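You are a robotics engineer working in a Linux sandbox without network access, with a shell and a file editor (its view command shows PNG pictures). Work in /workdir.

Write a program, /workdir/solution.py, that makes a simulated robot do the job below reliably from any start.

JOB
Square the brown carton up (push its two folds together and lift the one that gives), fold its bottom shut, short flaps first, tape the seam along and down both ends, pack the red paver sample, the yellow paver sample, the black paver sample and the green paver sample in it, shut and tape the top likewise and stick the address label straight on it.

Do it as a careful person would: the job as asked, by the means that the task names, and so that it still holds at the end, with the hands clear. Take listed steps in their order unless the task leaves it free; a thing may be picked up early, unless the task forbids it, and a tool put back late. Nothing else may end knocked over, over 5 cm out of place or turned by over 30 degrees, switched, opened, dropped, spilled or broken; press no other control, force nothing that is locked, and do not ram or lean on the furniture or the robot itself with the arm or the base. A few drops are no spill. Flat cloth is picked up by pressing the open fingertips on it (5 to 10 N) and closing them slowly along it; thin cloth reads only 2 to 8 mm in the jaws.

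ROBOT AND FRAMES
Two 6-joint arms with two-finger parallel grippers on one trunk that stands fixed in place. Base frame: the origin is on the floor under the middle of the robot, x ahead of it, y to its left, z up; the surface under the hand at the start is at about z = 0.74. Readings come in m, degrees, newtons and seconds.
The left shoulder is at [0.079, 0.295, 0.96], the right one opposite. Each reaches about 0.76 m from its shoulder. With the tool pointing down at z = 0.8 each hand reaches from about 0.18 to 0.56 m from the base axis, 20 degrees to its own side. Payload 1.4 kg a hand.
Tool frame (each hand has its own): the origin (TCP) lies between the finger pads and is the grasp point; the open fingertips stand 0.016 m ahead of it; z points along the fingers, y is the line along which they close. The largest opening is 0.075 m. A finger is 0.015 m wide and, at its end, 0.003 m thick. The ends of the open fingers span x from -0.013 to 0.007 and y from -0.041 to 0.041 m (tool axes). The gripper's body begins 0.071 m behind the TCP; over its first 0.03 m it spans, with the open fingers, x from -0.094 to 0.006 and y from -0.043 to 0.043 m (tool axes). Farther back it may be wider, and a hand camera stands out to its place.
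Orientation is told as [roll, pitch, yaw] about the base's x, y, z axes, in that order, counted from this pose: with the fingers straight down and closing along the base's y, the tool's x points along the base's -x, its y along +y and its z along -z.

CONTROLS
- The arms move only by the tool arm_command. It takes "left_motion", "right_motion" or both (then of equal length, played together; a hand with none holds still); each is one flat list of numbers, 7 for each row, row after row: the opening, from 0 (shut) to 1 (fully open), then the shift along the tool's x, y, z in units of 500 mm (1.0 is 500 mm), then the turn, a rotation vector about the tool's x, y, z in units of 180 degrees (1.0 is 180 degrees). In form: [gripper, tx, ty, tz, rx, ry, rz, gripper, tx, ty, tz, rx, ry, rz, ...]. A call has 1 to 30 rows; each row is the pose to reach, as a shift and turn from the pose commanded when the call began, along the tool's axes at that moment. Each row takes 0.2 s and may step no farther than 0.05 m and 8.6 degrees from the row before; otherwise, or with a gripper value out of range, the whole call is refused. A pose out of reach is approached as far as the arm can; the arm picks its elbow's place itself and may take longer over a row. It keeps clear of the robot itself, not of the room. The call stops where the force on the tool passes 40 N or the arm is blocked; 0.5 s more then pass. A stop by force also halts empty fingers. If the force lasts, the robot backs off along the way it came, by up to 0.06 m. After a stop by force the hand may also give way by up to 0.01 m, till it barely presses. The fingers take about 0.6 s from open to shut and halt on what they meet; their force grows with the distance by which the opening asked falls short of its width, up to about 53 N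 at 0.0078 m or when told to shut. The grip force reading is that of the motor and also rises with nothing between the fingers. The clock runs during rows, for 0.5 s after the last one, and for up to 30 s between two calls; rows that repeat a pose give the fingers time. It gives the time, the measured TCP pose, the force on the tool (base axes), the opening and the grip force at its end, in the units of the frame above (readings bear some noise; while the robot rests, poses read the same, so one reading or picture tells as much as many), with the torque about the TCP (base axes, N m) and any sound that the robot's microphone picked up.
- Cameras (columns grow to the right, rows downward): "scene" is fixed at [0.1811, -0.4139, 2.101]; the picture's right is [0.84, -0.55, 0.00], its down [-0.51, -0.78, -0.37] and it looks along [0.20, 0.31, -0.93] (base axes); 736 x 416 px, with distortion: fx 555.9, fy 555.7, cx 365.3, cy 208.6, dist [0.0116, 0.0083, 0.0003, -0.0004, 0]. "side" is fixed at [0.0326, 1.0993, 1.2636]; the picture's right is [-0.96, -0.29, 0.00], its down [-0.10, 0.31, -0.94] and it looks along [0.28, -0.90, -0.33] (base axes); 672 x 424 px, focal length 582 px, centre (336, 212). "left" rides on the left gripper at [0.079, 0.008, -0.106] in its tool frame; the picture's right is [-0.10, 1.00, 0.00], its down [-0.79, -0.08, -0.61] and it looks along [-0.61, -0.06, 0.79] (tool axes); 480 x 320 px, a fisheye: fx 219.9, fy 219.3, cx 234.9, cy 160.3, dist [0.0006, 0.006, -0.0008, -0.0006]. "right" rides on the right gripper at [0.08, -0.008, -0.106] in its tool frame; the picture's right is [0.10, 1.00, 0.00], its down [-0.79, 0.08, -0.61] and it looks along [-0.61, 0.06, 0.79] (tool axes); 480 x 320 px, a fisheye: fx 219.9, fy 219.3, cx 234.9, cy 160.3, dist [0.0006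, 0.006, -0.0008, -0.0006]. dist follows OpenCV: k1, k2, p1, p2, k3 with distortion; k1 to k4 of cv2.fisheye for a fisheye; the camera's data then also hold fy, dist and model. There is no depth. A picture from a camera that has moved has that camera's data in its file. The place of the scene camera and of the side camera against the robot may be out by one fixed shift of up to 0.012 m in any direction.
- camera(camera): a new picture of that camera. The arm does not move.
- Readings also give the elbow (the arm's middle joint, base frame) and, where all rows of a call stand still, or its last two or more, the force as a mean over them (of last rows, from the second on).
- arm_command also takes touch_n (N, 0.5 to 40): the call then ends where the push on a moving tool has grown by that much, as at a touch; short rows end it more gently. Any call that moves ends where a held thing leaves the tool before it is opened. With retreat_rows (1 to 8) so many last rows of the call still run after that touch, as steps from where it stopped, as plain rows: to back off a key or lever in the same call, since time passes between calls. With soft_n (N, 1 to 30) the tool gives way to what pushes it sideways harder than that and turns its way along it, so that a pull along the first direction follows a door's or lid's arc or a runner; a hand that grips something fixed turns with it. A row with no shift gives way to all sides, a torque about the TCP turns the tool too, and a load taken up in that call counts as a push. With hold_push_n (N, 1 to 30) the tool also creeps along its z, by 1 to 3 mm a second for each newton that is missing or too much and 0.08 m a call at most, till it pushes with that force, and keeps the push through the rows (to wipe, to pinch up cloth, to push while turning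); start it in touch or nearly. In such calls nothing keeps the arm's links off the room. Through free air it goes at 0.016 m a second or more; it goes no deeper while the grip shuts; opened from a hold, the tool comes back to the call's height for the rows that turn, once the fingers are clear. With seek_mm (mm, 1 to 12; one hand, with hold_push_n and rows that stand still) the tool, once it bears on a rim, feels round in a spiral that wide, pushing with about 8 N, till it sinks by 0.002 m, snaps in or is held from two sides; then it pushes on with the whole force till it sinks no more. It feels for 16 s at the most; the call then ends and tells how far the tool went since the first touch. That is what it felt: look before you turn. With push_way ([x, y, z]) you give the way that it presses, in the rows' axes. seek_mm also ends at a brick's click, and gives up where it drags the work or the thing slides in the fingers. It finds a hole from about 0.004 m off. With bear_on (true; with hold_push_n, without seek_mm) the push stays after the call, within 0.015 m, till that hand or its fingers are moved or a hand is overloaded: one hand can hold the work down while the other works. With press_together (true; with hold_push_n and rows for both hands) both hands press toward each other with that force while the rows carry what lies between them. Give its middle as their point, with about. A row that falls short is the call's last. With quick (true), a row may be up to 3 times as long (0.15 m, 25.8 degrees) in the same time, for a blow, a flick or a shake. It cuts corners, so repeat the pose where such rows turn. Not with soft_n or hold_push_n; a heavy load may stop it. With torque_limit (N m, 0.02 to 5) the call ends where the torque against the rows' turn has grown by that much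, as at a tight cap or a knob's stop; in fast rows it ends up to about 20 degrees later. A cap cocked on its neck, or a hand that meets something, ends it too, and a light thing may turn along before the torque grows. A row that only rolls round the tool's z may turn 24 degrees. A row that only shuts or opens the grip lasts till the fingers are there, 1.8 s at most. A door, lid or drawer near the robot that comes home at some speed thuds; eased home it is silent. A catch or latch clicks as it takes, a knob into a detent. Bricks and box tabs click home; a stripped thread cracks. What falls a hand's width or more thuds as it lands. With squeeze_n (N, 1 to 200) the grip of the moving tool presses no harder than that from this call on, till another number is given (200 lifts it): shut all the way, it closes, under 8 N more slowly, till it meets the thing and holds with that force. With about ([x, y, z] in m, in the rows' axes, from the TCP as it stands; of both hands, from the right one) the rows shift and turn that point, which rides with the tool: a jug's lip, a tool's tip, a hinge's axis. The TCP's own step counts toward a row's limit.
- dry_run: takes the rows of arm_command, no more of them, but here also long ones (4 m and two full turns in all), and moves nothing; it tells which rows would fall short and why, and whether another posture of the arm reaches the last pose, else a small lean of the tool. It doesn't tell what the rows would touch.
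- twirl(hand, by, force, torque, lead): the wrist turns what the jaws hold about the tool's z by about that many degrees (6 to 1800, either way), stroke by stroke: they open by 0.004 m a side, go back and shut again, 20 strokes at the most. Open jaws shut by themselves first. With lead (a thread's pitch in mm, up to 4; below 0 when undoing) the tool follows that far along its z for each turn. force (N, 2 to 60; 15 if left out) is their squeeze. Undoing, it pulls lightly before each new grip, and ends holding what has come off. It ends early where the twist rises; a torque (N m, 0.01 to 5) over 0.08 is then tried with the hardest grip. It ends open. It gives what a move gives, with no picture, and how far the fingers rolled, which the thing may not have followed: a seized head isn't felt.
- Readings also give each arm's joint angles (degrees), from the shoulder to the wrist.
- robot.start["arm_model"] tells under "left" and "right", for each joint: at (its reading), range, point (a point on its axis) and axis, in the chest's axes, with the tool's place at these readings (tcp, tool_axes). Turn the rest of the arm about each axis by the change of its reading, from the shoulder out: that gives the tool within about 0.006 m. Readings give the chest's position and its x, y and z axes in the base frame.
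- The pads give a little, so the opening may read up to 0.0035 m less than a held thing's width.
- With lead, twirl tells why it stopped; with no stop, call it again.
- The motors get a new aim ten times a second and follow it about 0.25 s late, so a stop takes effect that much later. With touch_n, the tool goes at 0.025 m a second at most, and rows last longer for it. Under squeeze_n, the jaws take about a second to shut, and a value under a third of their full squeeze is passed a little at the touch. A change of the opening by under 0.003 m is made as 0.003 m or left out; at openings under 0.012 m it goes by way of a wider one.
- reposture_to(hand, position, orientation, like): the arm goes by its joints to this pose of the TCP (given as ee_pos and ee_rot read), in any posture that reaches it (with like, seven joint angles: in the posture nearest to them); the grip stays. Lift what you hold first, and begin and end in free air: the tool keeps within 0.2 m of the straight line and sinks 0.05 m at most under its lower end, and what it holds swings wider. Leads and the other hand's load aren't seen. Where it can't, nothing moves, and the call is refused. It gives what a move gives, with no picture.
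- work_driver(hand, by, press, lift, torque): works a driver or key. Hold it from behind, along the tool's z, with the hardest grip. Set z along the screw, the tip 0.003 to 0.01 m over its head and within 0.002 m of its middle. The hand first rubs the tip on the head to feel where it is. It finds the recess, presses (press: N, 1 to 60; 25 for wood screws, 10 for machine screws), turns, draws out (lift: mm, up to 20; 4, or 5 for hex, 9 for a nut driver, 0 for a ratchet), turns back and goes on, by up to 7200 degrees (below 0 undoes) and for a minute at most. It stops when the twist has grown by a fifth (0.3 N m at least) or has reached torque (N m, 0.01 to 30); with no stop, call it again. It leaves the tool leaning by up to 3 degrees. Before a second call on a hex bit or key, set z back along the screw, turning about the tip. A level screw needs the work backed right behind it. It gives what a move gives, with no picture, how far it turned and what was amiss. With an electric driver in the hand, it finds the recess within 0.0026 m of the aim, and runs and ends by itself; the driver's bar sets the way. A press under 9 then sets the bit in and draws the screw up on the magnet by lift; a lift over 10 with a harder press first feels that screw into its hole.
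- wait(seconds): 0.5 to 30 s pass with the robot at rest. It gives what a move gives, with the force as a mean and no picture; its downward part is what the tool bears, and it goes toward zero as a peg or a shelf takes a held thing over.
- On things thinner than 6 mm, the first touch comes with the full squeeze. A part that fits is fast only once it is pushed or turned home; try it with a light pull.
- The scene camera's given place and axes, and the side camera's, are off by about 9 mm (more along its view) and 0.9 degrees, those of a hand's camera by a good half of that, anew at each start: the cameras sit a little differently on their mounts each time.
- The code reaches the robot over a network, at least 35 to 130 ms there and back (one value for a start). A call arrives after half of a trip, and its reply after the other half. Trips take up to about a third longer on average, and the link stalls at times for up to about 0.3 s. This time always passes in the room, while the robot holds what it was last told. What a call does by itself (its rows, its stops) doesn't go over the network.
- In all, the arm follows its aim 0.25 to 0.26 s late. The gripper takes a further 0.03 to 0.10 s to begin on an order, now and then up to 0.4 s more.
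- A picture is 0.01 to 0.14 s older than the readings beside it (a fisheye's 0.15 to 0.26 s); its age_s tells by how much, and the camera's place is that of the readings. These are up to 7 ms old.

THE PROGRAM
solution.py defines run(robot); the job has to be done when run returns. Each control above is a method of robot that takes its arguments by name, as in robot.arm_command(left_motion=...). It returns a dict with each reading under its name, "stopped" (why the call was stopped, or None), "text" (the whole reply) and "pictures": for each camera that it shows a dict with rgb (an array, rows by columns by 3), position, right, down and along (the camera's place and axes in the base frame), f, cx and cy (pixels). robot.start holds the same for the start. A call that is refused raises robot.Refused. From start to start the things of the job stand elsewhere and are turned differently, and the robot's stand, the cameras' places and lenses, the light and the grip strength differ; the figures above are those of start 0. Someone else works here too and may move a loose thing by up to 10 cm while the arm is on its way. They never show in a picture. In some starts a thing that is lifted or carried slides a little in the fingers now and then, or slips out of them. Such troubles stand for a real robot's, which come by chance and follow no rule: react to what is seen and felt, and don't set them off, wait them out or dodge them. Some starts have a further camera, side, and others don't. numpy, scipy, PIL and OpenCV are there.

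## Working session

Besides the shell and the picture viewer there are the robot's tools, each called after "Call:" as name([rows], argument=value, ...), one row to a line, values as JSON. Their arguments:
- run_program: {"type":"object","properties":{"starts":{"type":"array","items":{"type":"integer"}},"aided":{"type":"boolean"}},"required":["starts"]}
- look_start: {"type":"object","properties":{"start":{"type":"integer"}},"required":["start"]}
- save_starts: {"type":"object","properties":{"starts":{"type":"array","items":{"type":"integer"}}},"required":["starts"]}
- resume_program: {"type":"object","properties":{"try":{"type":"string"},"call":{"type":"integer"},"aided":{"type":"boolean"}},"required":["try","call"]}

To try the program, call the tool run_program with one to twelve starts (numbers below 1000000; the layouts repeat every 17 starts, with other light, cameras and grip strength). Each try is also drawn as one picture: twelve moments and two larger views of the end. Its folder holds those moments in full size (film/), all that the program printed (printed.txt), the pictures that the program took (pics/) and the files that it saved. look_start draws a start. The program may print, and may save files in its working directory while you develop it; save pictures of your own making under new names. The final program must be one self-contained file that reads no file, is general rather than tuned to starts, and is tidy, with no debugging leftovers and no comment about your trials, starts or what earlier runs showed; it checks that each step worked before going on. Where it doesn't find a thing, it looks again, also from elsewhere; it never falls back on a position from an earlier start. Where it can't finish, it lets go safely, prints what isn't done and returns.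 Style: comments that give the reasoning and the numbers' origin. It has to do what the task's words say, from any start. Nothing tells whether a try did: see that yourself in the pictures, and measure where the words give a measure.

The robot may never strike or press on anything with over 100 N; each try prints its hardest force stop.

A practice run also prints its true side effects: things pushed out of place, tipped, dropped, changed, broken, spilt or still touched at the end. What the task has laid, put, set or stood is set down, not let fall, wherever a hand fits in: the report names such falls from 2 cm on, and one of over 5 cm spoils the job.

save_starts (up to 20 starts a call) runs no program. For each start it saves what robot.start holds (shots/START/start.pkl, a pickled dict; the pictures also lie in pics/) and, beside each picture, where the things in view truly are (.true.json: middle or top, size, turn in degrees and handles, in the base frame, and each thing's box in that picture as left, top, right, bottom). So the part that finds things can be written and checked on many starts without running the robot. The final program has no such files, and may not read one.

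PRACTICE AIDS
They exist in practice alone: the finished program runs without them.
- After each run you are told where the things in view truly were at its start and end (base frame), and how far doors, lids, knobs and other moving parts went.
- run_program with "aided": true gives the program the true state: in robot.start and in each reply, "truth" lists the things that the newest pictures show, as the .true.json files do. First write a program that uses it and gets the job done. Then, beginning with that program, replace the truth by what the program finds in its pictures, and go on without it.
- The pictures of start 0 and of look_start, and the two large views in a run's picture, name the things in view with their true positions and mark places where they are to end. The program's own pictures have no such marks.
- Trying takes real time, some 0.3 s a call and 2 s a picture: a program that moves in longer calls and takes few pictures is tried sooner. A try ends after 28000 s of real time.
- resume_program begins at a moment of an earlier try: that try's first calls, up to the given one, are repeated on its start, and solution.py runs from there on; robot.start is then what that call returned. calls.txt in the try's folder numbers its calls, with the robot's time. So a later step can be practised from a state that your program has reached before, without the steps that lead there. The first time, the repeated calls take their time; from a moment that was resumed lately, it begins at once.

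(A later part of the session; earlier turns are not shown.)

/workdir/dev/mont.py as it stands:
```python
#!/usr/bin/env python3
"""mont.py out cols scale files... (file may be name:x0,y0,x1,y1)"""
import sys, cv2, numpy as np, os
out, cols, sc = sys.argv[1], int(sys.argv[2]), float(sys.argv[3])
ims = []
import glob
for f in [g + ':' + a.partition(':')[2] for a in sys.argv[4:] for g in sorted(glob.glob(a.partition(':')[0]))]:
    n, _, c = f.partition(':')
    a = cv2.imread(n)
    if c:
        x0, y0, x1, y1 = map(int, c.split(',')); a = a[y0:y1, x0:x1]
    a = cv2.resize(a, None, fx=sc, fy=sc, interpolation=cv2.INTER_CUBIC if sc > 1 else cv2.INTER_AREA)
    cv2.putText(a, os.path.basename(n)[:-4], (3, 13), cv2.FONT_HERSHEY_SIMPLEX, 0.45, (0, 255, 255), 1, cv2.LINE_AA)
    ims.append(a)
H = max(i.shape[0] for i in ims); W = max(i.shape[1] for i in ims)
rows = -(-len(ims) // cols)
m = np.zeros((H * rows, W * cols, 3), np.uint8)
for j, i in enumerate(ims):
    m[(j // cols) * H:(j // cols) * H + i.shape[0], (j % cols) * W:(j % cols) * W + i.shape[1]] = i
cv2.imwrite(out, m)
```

```bash
cd /workdir && sed -n 620,975p dev/job.py
```

```text
    def move_gun(self, place):
        """Lay the gun there; where it has fallen awkwardly, by way of its spot, at which both kinds of grip are possible."""
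        for _ in range(6):
            if self.gun_grip(self.at['gun'], place)[2] > 0.15:
                break
            if self.gun_grip(self.at['gun'], self.gun_spot)[2] > 0.15:
                self.move_gun(self.gun_spot)
            else:
                self.nudge('gun', lambda G: self.gun_grip(G)[2])
        self.take(self.rig.right, 'gun', lambda: self.gun_grip(self.at['gun'], place))
        self.gun_home = self.gun_home or self.came_from
        self.put(self.rig.right, place)

    def stow_gun(self):
        if self.held:
            self.put(self.rig.right, self.gun_spot)
        elif (np.array(self.at['gun'].gap(self.gun_spot)) > (0.06, 15)).any():
            self.move_gun(self.gun_spot)

    # ---- Squaring ----

    def slide_carton(self):
        """Push the flat carton, with one fingertip at a time, to where it can be opened; each push is planned on a new picture."""
        jammed = []
        for attempt in range(14):
            self.find('carton')
            pushes = self.plan_pushes(self.blocks('carton'), 0.025 * attempt, jammed)
            if not pushes:
                break
            arm, T, shift, end = pushes[0]
            way = unit(shift)
            self.park(self.rig.other(arm))
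            # The carton's edges are as little as 0.003 m high, so the fingertips stay pressed on the table, whose friction they have to overcome.
            if self.travel(arm, T.shifted(0.04 * Z - 0.025 * way), T.shifted(0.006 * Z - 0.025 * way), pushing(T.shifted(-0.022 * way), -3 * Z, TIP),
                           *[pushing(E, 3 * way - 3 * Z, TIP) for E in (T.shifted(-0.005 * way), T.shifted(shift))],
                           T.shifted(shift + 0.003 * Z), T.shifted(shift + 0.04 * Z - 0.01 * way), v=0.06):
                jammed.append(T)
            else:
                self.at['carton'] = end
        if self.opening_room(self.at['carton'], self.blocks('carton')) < 0.1:
            raise Failed('cannot push the flat carton to where it can be opened')

    def see_tube(self, F, corner, *arms):
        """Pose and corner angle of the lying carton, whether it is open as thought, half open, or has fallen flat."""
        pictures = self.look(*arms)
        flat = search(pictures, 'card', FLAT, yaw_of(F) + np.arange(-25, 26, 5), lambda xy: np.linalg.norm(xy - F.p[:2], axis=-1) < 0.2)
        fits = [fit(pictures, 'card', lying, T, [(angle, 15)]) for T, angle in ((F, corner), (F, 32), (flat, 2))]
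        found = max(fits, key=lambda f: f.area)
        if found.share < 0.8:
            raise Failed('the carton is not lying where it should')
        return found.pose, found.values[0]

    def pop(self, more):
        """Push the flat carton's folds together and lift the right one, which is the one that gives. Returns its pose and corner angle."""
        rig, (L, R) = self.rig, self.rig.arms
        for _ in range(4):
            self.slide_carton()
            left, right = fold_poses(self.at['carton'])
            self.place_hands(left(0.02, 0.06), right(0.02, 0.06))
            if self.find('carton', L, R):
                break
        F = self.at['carton']
        left, right = fold_poses(F)

        def arc(corner, f=0):
            a = np.radians(corner)
            return right(-0.15 * (1 - np.cos(a)), 0.15 * np.sin(a) - 0.002, f)
        force = min(self.thrust(F), 22) + more
        # The left tip has to meet the lower layer, so it is pressed on the table, and it pushes less than the right one, lest it ride up.
        rig.both((left(0.02, 0.004), right(0.02, 0.006)), (left(0.012, down=4), right(0.012, down=2)), (left(0, f=2, down=6), right(0, down=2)),
                 (left(0, f=3, down=10), right(0, f=4, down=2)), v=0.05)
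        # The sheet slides and shortens by some 0.03 m, which costs 4.5 N. The push eases off in the same call, before the arm counts as blocked.
        hard = [(left(0, f=0.85 * force, down=13), right(0, up, force)) for up in (0.018, 0.03)]
        hard += [(left(0, f=0.9 * force, down=14), right(0, 0.034, force + 4.5))] * 5
        easing = [(left(0, f=0.8 * f, down=4 + 0.4 * f), arc(a, f)) for a, f in ((15, 15), (20, 9), (30, 5), (50, 3), (70, 2), (90, 2))]
        if not rig.both((left(0, f=6, down=11), right(0, 0.018, 8)), *hard, *easing[:3], v=0.04, rest=0):
            rig.both(*easing[3:], v=0.05)
            rig.go(R, arc(70), arc(50), arc(35), v=0.1)     # it springs back to about 32 degrees
        rig.go(R, R.goal.shifted(F.R @ vec(0.03, 0, 0.03)), R.goal.shifted(F.R @ vec(0.03, 0, 0.08)), v=0.1)
        return self.see_tube(F, 32, R)

    def bend_over(self, F, corner):
        """Bend the tube well past square: a crease keeps about half of its deepest bend. Returns its pose and corner angle."""
        rig, (L, R) = self.rig, self.rig.arms
        left, a = fold_poses(F)[0], np.radians(corner)
        self.box, self.bulk = F, ((-0.115, 0.115 + 0.15 * np.cos(a)), (-0.124, 0.124), (0, 0.005 + 0.15 * np.sin(a)))
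        self.at.pop('carton', None)
        L.opening, R.opening = 0, 0.8
        if L.goal.gap(left(0))[0] > 0.02:
            self.travel(L, left(0.035, 0.03), left(0.015, 0.004), left(0, f=2, down=4))
        self.travel(R, vee(F, corner, 0, 0.02, 0.05))
        rig.go(R, vee(F, corner, 0, 0.02, 0.004), *[vee(F, a, up=0.002) for a in np.linspace(corner, 88, 6)], vee(F, 93, 6), vee(F, 99, 10), v=0.08)
        # Past square, the right hand's weight holds the tube on the table, and the left hand has to make way.
        rig.go(L, left(0.004, 0.003), left(0.04, 0.006), left(0.156, 0.17))
        rig.go(R, vee(F, 104, 7), *[vee(F, a, 3) for a in np.linspace(110, 148, 5)], v=0.07)
        rig.go(R, *[vee(F, a, 1) for a in (135, 120, 105)], vee(F, 92, up=0.003), vee(F, 88, 0, 0.02, 0.05), v=0.08)
        self.bulk = ((-0.115, 0.17), (-0.124, 0.124), (0, 0.155))
        self.park(R)
        return self.see_tube(F, 80, L)

    def square_up(self):
        L, F, corner = self.rig.left, self.at['carton'], 0
        for attempt in range(7):
            if corner < 15:
                self.box, self.at['carton'] = None, F
                F, corner = self.pop(min(attempt, 3))
            if corner < 15:
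                self.rig.go(L, L.goal.along(0, 0, -0.025), L.goal.along(0, 0, -0.025).shifted(0, 0, 0.04), v=0.1)
                continue
            F, corner = self.bend_over(F, corner)
            if corner > 62:     # the first short flap squares it from there
                self.box, self.corner = F, corner
                return
        raise Failed('the carton does not stay open')

    def stand_up(self):
        """Take the upper bottom flap and tip the tube over onto its top flaps, so that the bottom is up."""
        rig, L = self.rig, self.rig.left
        for _ in range(3):
            skew = np.cos(np.radians(self.corner))
            start = self.box.along(0.075 * skew, 0, 0)
            # The near wall stays put when the short flap squares the tube, so that is what goes to the spot. Folding then draws it 0.045 m left.
            end = self.spot.along(0.045 - WIDE * skew, -0.008, 0)
            T = tipping(start, end, 0, 30, 0, 0.008)
            L.opening = 0.8
            self.travel(L, T.along(0, 0, -0.06), T)
            L.opening = 0.3
            rig.go(L, tipping(start, end, 0, 30, 18), v=0.05)
            L.opening = 0
            rig.go(L, tipping(start, end, 0, 30), v=0.03)
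            if L.width > 0.0015:        # card reads 0.0026 m
                break
            rig.grip(L, 0.8)
            rig.go(L, T.along(0, 0, -0.08))
            self.box, self.corner = self.see_tube(self.box, self.corner, L)
        else:
            raise Failed('cannot get hold of the bottom flap')
        rig.go(L, *[tipping(start, end, tilt, pitch, lift=lift) for tilt, pitch, lift in TIPPING], v=0.1)
        rig.grip(L, 0.4)
        rig.go(L, L.goal.along(0, 0, -0.03).shifted(0, 0, 0.05))
        self.box, self.corner = end.along(WIDE * (skew - 0.3), 0, 0), 72        # standing, it springs back to about that
        self.box_size(BOTTOM + FLAP)

    # ---- Shutting ----
    #
    # A flap takes 5 N at 0.055 m from its hinge to break its crease (at about 20 degrees), then 3 to 4 N, and it springs half way back.
    # That is more than holds the light box on the table, so one hand always braces it. The long flaps jam on the corners of the short
    # ones unless both of those are right down.

    def on_box(self, T, force=0 * Z, point=TIP):
        """A hand's pose and push, given in the box's frame."""
        return pushing(self.box @ T, self.box.R @ np.asarray(force, float), point)

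    def at_flap(self, side, angle, radius, across, R, f=0, off=0.004):
        T, inward = on_flap(side, angle, self.H, radius, across, R, off)
        return self.on_box(T, f * inward)

    def over_right_wall(self, angle=103, radius=0.042, f=6, off=0.004):
        """One finger of the right hand on the right flap, the other outside the wall, where it can brace the box."""
        T, inward = on_flap('right', angle, self.H, radius, 0.033, aim(120, 56, 22), off)
        return self.on_box(T.along(0, -0.0375 * self.rig.right.opening, 0), f * inward)

    def off_by(self, arm, T):
        """How far the hand stands from the pose T on the box, in the box's axes."""
        return self.box.inv() @ arm.at.p - T.p

    def pinch_flap(self, side, look):
        """The left hand takes a standing long flap near its left end; look() brings the box's pose up to date."""
        rig, L = self.rig, self.rig.left
        for _ in range(3):
            look()
            L.opening = 0.7
            self.travel(L, self.on_box(pinch(side, 0, self.H, 0.11)), self.on_box(pinch(side, 0, self.H)), skip=('box',))
            rig.grip(L, 0)
            if L.width > 0.0015:
                return
            rig.grip(L, 0.7)
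            rig.go(L, self.on_box(pinch(side, 0, self.H, 0.12)))
        raise Failed('the left hand misses the %s flap' % side)

    def fold_right_flap(self):
        """The left hand holds the near flap. The right flap, going in between the long ones, squares the tube."""
        rig, (L, R), H, F, hold = self.rig, self.rig.arms, self.H, self.at_flap, self.over_right_wall

        def look():
            """From here on, the box's pose is the one that it has when squared about its near wall."""
            corner = np.radians(self.see_box({**ALL_UP, 'far': -5 * (H == BOTTOM)}, L, corner=self.corner if H == BOTTOM else 88))
            self.box = self.box.along(-WIDE * np.cos(corner), WIDE * (1 - np.sin(corner)), 0)
        L.opening = 0.7
        self.travel(L, self.on_box(pinch('near', 0, H, 0.12)))
        self.pinch_flap('near', look)
        # Pushed close to the near wall, the flap bends before the tube shears too far.
        push, R.opening = aim(120, 60, 25), 0
        for more in (0, 1, 2):
            y = -0.05 + 0.009 * more      # the skewed flap shoves the tip toward the near flap's edge, where it may catch
            self.travel(R, F('right', 0, 0.058, y, push, off=0.04), F('right', 0, 0.058, y, push, off=0.022), v=0.06)
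            rig.trim(R)
            rig.go(R, *[F('right', a, 0.057, y, push, f) for a, f in ((0, 0), (10, 2.5), (20, 5 + more), (35, 4.5 + more))], v=0.04)
            if R.miss < 0.02:
                rig.go(R, F('right', 55, 0.052, -0.04, push, 3.5 + more), F('right', 72, 0.052, -0.036, push, 3.5 + more), v=0.05)
            bent = R.miss < 0.02
            rig.go(R, F('right', 45, 0.055, -0.04, push), F('right', 20 * bent, 0.06, -0.04, push, off=0.018), v=0.1)
            if bent:
                break
        else:
            raise Failed('the right short flap does not bend')
        R.opening = 0.95
        rig.go(R, hold(20, 0.06, 0, 0.02), hold(30, 0.054, 0, 0.012), v=0.1)
        self.press_right_flap(40)
        rig.grip(L, 0.3)
        rig.go(L, self.on_box(pinch('near', 0, H, 0.11)), v=0.12)

    def press_right_flap(self, start):
        """Press the creased right flap down from that angle, and close the outer finger up to the wall."""
        rig, R, hold = self.rig, self.rig.right, self.over_right_wall
        for more in (0, 1, 2):
            rig.go(R, hold(start, 0.05, 1), hold(60, 0.048, 3 + more), hold(80, 0.045, 4 + more), hold(), v=0.06)
            if R.at.p[2] - R.goal.p[2] < 0.008:
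                break
            rig.go(R, hold(60, 0.05, 0), v=0.06)
        else:
            raise Failed('the right short flap jams')
        R.opening = 0.62
        rig.go(R, hold(f=5.5))

    def fold_left_flap(self):
        """Crease the left flap against the right hand's brace, in line with it lest the box turn."""
        rig, (L, R), F = self.rig, self.rig.arms, self.at_flap
        push, held, L.opening = aim(-14, 54, 80), R.goal, 0
        rig.go(L, F('left', 0, 0.11, 0.02, push, off=0.035), v=0.12)
        for more in (0, 1, 2):
            self.see_box({**ALL_UP, 'right': 105})
            rig.go(L, F('left', 0, 0.057, 0.03, push, off=0.03), F('left', 0, 0.057, 0.03, push, off=0.018), v=0.1)
            rig.trim(L)
            for a, r, f in ((10, 0.057, 2.5), (22, 0.057, 5), (36, 0.056, 5), (55, 0.052, 4), (80, 0.046, 4.5), (107, 0.042, 6)):
                brace = (f + more) * max(np.cos(np.radians(a)), 0) * self.box.R[:, 0]
                rig.both((F('left', a, r, 0.03, push, f + more), pushing(held, -held.bears[0] - brace, TIP)), v=0.04)
                if L.miss > 0.02:
                    break
            else:
                rig.go(L, *[F('left', a, 0.045, 0.03, push) for a in (80, 55)], F('left', 50, 0.045, 0.03, push).shifted(0, 0, 0.07), v=0.1)
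                return
            rig.both((F('left', 0, 0.06, 0.03, push, off=0.035), held), v=0.08)
        raise Failed('the left short flap does not bend')

    def bend_near_flap(self):
        """The left hand bends the near flap half way, while its inner finger holds the left short flap down. True if it has not slipped."""
        rig, L, H, P = self.rig, self.rig.left, self.H, self.on_box
        L.opening = 0.8
        rig.go(L, P(fork(H, 0, 0.11)), v=0.12)
        self.see_box({**ALL_UP, 'near': 8, 'right': 105, 'left': 65}, L)
        rig.go(L, P(fork(H, 0, 0.10)), P(fork(H, 0, 0.045)), v=0.08)
        L.opening = 0.54
        rig.go(L, P(fork(H, 0, 0.035)), P(fork(H, 0, 0.012), -2 * Z), P(fork(H, 0), -9 * Z), v=0.05)
        rig.go(L, P(fork(H, 25), -10 * Z), P(fork(H, 55), -10 * Z), w=15)
        back = [P(fork(H, 20), -5 * Z), P(fork(H, 15, 0.012)), P(fork(H, 15, 0.11, 0.005))]
        self.see_box({**ALL_UP, 'near': 42, 'right': 105, 'left': 90})
        if np.linalg.norm(self.off_by(L, fork(H, 55))) < 0.016:
            return True
        rig.go(L, *back, v=0.08, w=25)
        return False

    def take_over_near_flap(self):
        """The right hand leaves the right short flap, now caught, and presses the near flap down; true if it is down."""
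        rig, (L, R), H, P, hold = self.rig, self.rig.arms, self.H, self.on_box, self.over_right_wall

        def near(angle, f=0, off=0.004):
            """A flat hand meets the flap with the tip's rough corner. A push flatter than 0.3 : 1 would shove the box, a steeper one slip."""
            return P(on_flap('near', angle, H, 0.054, 0.045, aim(115, 33), off)[0], (0, min(0.15 + (90 - angle) / 110, 0.3) * f, -f))
        R.opening = 0.85
        rig.go(R, hold(85, 0.045, 0), hold(85, 0.045, 0).shifted(0, 0, 0.03), P(tip_at((0.085, 0.02, H + 0.1), aim(115, 42, 6))), v=0.12)
        L.opening, R.opening = 0.24, 0
        rig.both((P(fork(H, 60), -10 * Z), near(45).shifted(0, 0, 0.06)), (P(fork(H, 66, 0, -0.002), -10 * Z), near(52, off=0.025)), v=0.12, w=15)
        rig.trim(R)
        shares = ((-0.002, 10, near(57)), (-0.002, 6, near(61, 5)), (0, 2, near(63, 8)))
        rig.both(*[(P(fork(H, 66, 0, out), -f * Z), T) for out, f, T in shares], v=0.04)
        # The least rub would drag the box, so the jaws open and rise clear of both flaps before they leave.
        L.opening, free = 0.4, fork(H, 64, 0.004, 0.009)
        rig.both((P(free), near(63, 8.5)), v=0.02)
        rig.both((P(free.along(0, 0, -0.05)), near(66, 9)), (P(fork(H, 45, 0.03, 0.01).along(0, 0, -0.07)), near(68, 9)), v=0.1)
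        if R.miss < 0.018:
            rig.go(R, near(80, 10), near(92, 13), v=0.04)
        return R.miss < 0.018

    def fold_near_flap(self):
        rig, (L, R), hold = self.rig, self.rig.arms, self.over_right_wall
        for _ in range(5):
            if self.bend_near_flap():
                if self.take_over_near_flap():
                    return
            elif not self.astray():
                continue
            # Left alone, the near flap rests at about 24 degrees and keeps the short flaps caught, so both hands are free to begin anew.
            caught = {**ALL_UP, 'near': 24, 'right': 82, 'left': 82}
            R.opening = 0.95 * (R.opening > 0)
            rig.go(R, relaxed(R.goal), R.goal.along(0, 0, -0.03).shifted(0, 0, 0.06), v=0.1)
            self.see_box(caught, L, R)
            if self.astray():
                self.set_straight(caught)
            R.opening = 0.95
            self.travel(R, hold(40, 0.06, 0).shifted(0, 0, 0.06), hold(40, 0.055, 0, 0.012))
            self.press_right_flap(70)
            L.opening = 0.8
            self.travel(L, self.on_box(fork(self.H, 0, 0.12)))
        raise Failed('the near flap does not go down')

    def fold_far_flap(self):
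        """The left hand creases the far flap, and then holds both long flaps down with a finger on each."""
        rig, (L, R), H, P = self.rig, self.rig.arms, self.H, self.on_box

        def far(angle, radius=0.05, f=0):
            return P(pinch('far', angle, H, radius), -f * Z, 0 * Z)

        def astride(y, rise, sideways=0, f=0):
            return P(straddle(H, y, rise), vec(0, -sideways, -f))
        L.opening = 0.7
        rig.go(L, L.goal.shifted(0, 0, 0.04), far(0, 0.12), v=0.12)
        self.pinch_flap('far', lambda: self.see_box({'far': -3}, L))
        rig.go(L, *[far(a, f=3) for a in (10, 30, 50, 70)], w=18)
        rig.go(L, far(50), far(37))     # where it comes to rest
        rig.grip(L, 0.3)
        rig.go(L, far(37, 0.11))
        L.opening = 0.66
        for _ in range(4):
            rig.go(L, astride(0.02, 0.085), astride(0.02, 0.055), v=0.1)
            rig.go(L, astride(0.016, 0.042, 1.5, 2), astride(0.004, 0.025, 2.5, 6), astride(0, 0.01, 1, 9), astride(0, 0, 0, 12), v=0.04)
            self.see_box({})
            if (np.abs(self.off_by(L, straddle(H))) < (0.02, 0.012, 0.012)).all():
                break
            rig.go(L, astride(0.005, 0.015, 0, 3), astride(0.02, 0.055), v=0.08)
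        else:
            raise Failed('the long flaps do not lie flat')
        rig.go(R, R.goal.along(0, 0, -0.08), v=0.1)
        self.box_size(H + 0.006)
        self.holding_down = L

    def fold_short_flaps(self):
        self.fold_right_flap()
        self.fold_left_flap()

    def fold_long_flaps(self):
        self.fold_near_flap()
        self.fold_far_flap()

    def shut(self):
        self.fold_short_flaps()
        self.fold_long_flaps()

    # ---- Taping ----
    #
    # The roller, 0.012 m in radius, touches an end wall at x = 0.124 and the flaps at z = 0.013. It lays tape only where it presses with
    # 4 N or more. The strip begins and ends 0.035 to 0.04 m below the rim, which leaves the legs their length of some 0.05 m.

    def gun_at(self, x, z, lean, fx=0.0, fz=0.0):
        """The right hand's pose for the gun's roller on the seam's line, z above the rim, with the handle leaning to the left."""
        grip = ROLLER.inv() @ TAPING_GRIP
```

View /workdir/runs/094_start159/film.png

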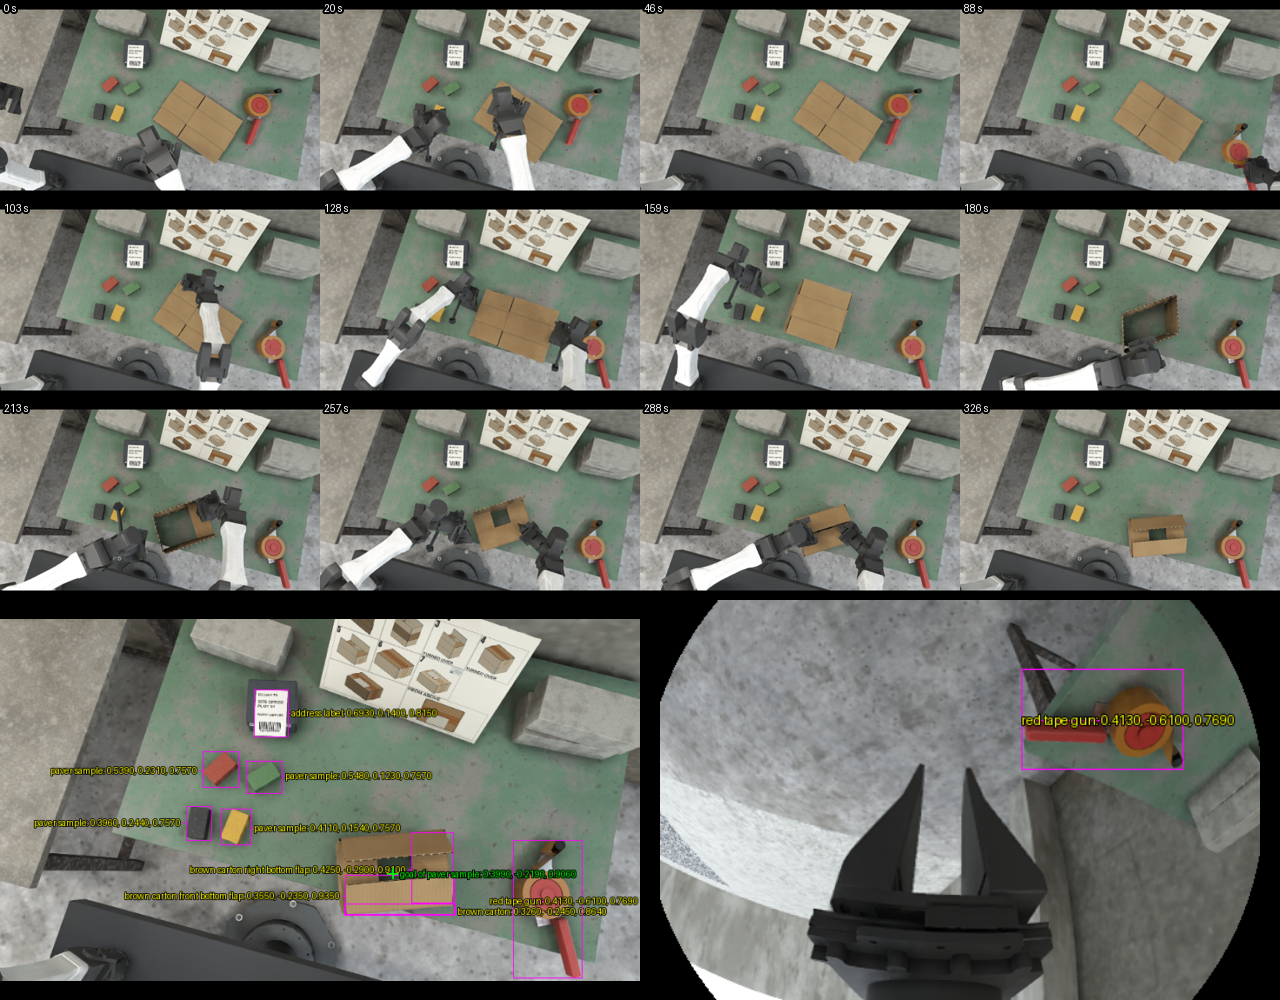

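```bash
cd /workdir && sed -n 108,160p runs/094_start159/calls.txt | cut -c1-220; ls runs/094_start159/pics | tail -30; cat dev/replay.py | head -60
```

```text
108 223.2 s arm_command
109 224.8 s arm_command
110 226.4 s arm_command
111 229.1 s arm_command
112 232.9 s arm_command
113 232.9 s camera
114 233.0 s camera
115 235.2 s arm_command
116 237.8 s arm_command
117 242.6 s arm_command
118 242.7 s camera
119 245.2 s arm_command
120 247.6 s arm_command
121 249.0 s arm_command
122 251.6 s arm_command
123 253.2 s arm_command
124 255.3 s arm_command
125 257.1 s arm_command
126 259.9 s arm_command
127 259.9 s camera
128 260.0 s camera
129 261.4 s arm_command
130 263.1 s arm_command
131 264.6 s arm_command
132 269.8 s arm_command
133 271.8 s arm_command
134 273.2 s arm_command
135 274.6 s arm_command
136 277.2 s arm_command
137 280.1 s arm_command
138 280.2 s camera
139 282.7 s arm_command
140 284.5 s arm_command
141 287.5 s arm_command
142 287.5 s camera
143 290.0 s arm_command
144 291.8 s arm_command
145 294.6 s arm_command
146 294.7 s camera
147 297.1 s arm_command
148 298.9 s arm_command
149 301.7 s arm_command
150 301.8 s camera
151 304.3 s arm_command
152 305.4 s arm_command
153 306.6 s arm_command
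154 308.2 s arm_command
155 314.5 s arm_command
156 316.5 s arm_command
157 317.9 s arm_command
158 319.4 s arm_command
159 325.5 s arm_command
081_right.json
081_right.png
090_scene.json
090_scene.png
091_left.json
091_left.png
102_scene.json
102_scene.png
103_left.json
103_left.png
123_scene.json
123_scene.png
136_scene.json
136_scene.png
137_left.json
137_left.png
141_scene.json
141_scene.png
151_scene.json
151_scene.png
152_left.json
152_left.png
163_scene.json
163_scene.png
167_scene.json
167_scene.png
171_scene.json
171_scene.png
175_scene.json
175_scene.png
"""Offline replay of the sightings of earlier runs."""
import sys, glob, pickle, re, os; sys.path.insert(0, '/workdir/dev')
from job import *
np.set_printoptions(precision=2, suppress=True, linewidth=200)
class Run:
    def __init__(self, d):
        self.d = d; f = sorted(glob.glob(d + '/ck_[0-9]*.pkl')) + glob.glob(d + '/ck_crash.pkl')
        self.j = pickle.load(open(f[0], 'rb'))[1]
        self.trace = {int(l.split()[0]): l for l in open(d + '/trace.txt') if l[0].isdigit()}
        self.log = open(d + '/log.txt').read().split('\n')
    def readings(self, n):
        for k in sorted((k for k in self.trace if k <= n), reverse=True):
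            if 'left_ee_pos' in self.trace[k] and 'right_ee_pos' in self.trace[k]:
                return {a: eval(b) for a, b in re.findall(r'((?:left|right)_[a-z_ ]+): (\[.*?\]|[-\d.]+)', self.trace[k])}
    def picture(self, n):
        f = glob.glob(self.d + '/p%03d_*.pk' % n)
        if not f: return None
        data, truth = pickle.load(open(f[0], 'rb')); c = f[0][:-3].split('_')[-1]
        p = Picture(dict(data, rgb=cv2.imread(f[0][:-3] + '.png')[..., ::-1].copy())); j = self.j; r = self.readings(n)
        for a in j.rig.arms:
            a.read(r); a.opening = a.width / 0.075; a.carried = np.zeros((0, 4))
            if a.side == c: p.pose = a.at @ a.mount
        if c == 'scene': p.pose = j.rig.scene_pose
        if c == 'side': return None
        p.camera, p.truth, p.n = c, truth, n
        return prepare(p, j.green[c], j.balls())
    def sighting(self, n):
        """The pictures that end with call n."""
        if n == 32: return [self.picture(k) for k in (4, 7, 10, 13, 16, 19, 22, 25, 28, 31)]
        out = []
        while True:
            p = self.picture(n); out.insert(0, p); n -= 1
            if p.camera == 'scene': return out
    def sees(self, name):
        return [(int(l[1:].split('|')[0]), l) for l in self.log if ' SEE ' + name in l]
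def true(pictures, key):
    t = [t for p in pictures for t in p.truth or [] if t['name'] == key]
    return t and t[-1]
def true_gun(pictures):
    t = true(pictures, 'red tape gun')
    return t and on_table(*t['centre'][:2], t['yaw']).along(0.1415, -0.051, 0)
```

View /workdir/runs/094_start156/film.png

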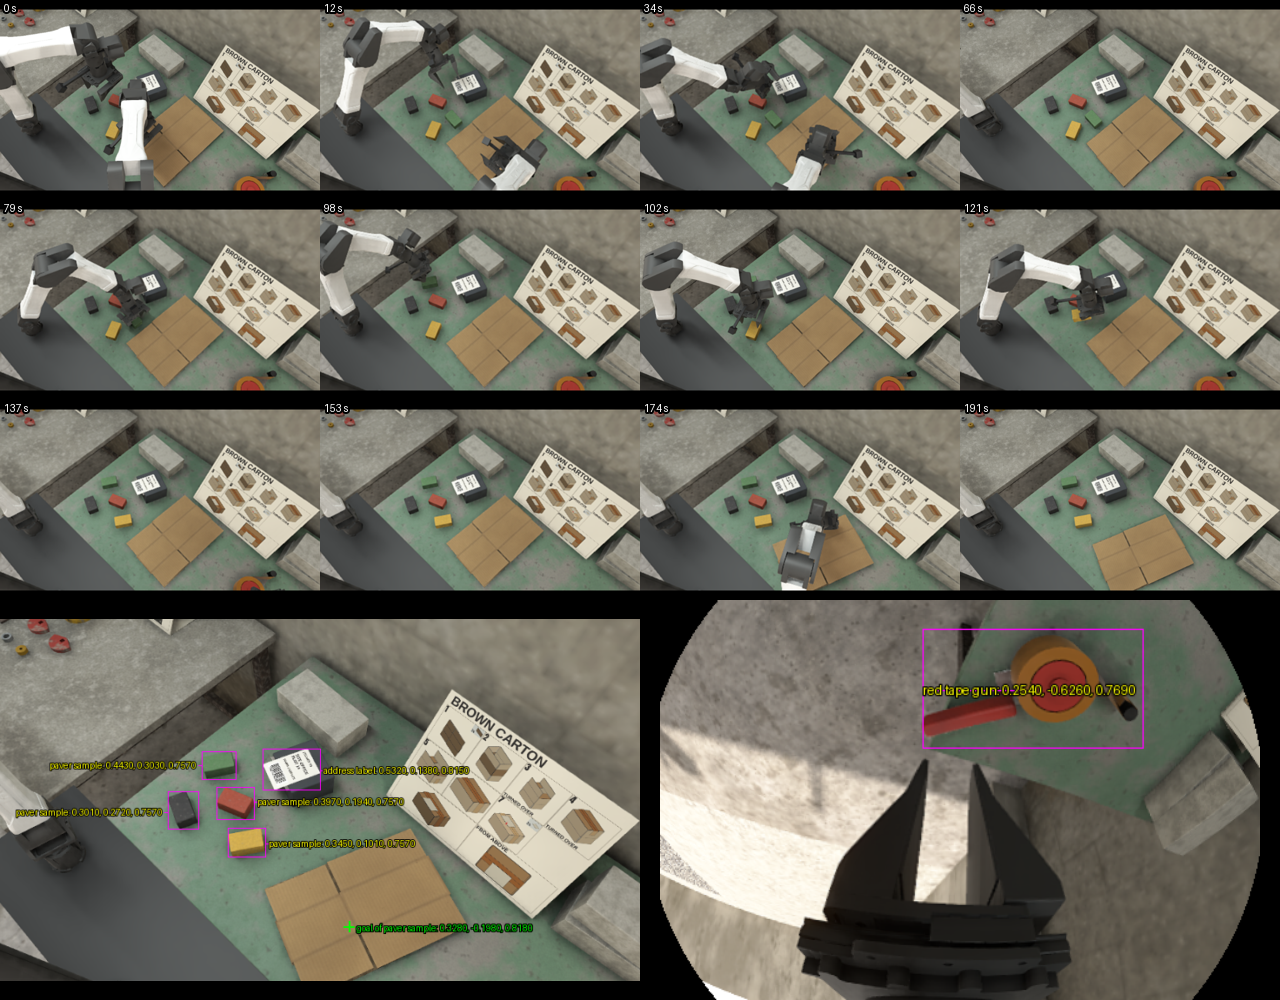

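View /workdir/runs/094_start152/film.png

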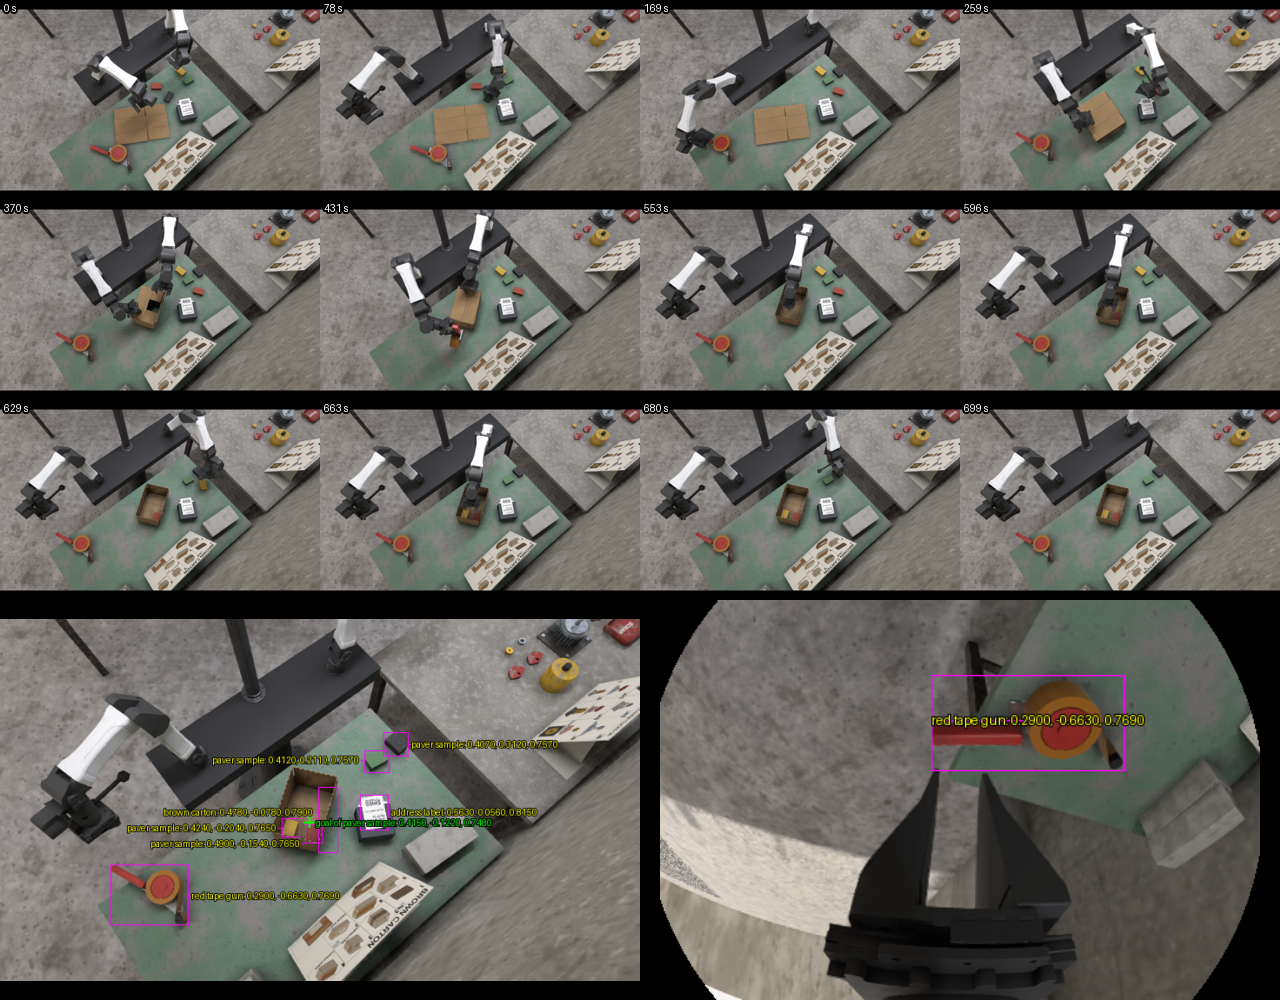

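```bash
cd /workdir && sed -n 325,364p runs/094_start152/calls.txt | tr '\n' ';'; ls runs/094_start152/pics | grep png | tail -16 | tr '\n' ' '; echo; python dev/mont.py v/a.png 4 0.66 "runs/094_start159/pics/1[2-7]*.png"; F=$(ls runs/094_start152/pics/*.png | tail -12 | tr '\n' ' '); python dev/mont.py v/b.png 4 0.66 $F; cat runs/094_start152/pics/$(ls runs/094_start152/pics | grep json | tail -1)
```

```text
325 648.5 s arm_command;326 649.8 s arm_command;327 653.1 s arm_command;328 654.5 s arm_command;329 655.9 s arm_command;330 657.9 s arm_command;331 659.3 s arm_command;332 662.7 s arm_command;333 662.7 s camera;334 668.5 s arm_command;335 668.5 s camera;336 668.6 s camera;337 670.7 s arm_command;338 670.8 s camera;339 670.9 s camera;340 672.1 s arm_command;341 673.5 s arm_command;342 675.3 s arm_command;343 676.7 s arm_command;344 678.7 s arm_command;345 678.8 s camera;346 678.9 s camera;347 680.3 s arm_command;348 680.4 s camera;349 680.5 s camera;350 682.2 s arm_command;351 682.3 s camera;352 682.4 s camera;353 686.0 s arm_command;354 686.1 s camera;355 686.2 s camera;356 687.5 s arm_command;357 688.7 s arm_command;358 690.2 s arm_command;359 693.7 s arm_command;360 694.8 s arm_command;361 696.2 s arm_command;362 697.8 s arm_command;363 699.2 s arm_command;347_left.png 356_scene.png 358_scene.png 367_scene.png 369_scene.png 370_left.png 372_scene.png 373_left.png 379_scene.png 380_left.png 382_scene.png 383_left.png 385_scene.png 386_left.png 388_scene.png 389_left.png 
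{"position": [0.252, 0.2999, 0.8596], "right": [-0.0709, 0.9964, 0.0472], "down": [0.2997, -0.0239, 0.9537], "along": [0.9513, 0.0818, -0.2971], "f": 219.9, "cx": 234.9, "cy": 160.3, "fy": 219.3, "dist": [0.0006, 0.006, -0.0008, -0.0006], "model": "fisheye", "age_s": 0.229}
```

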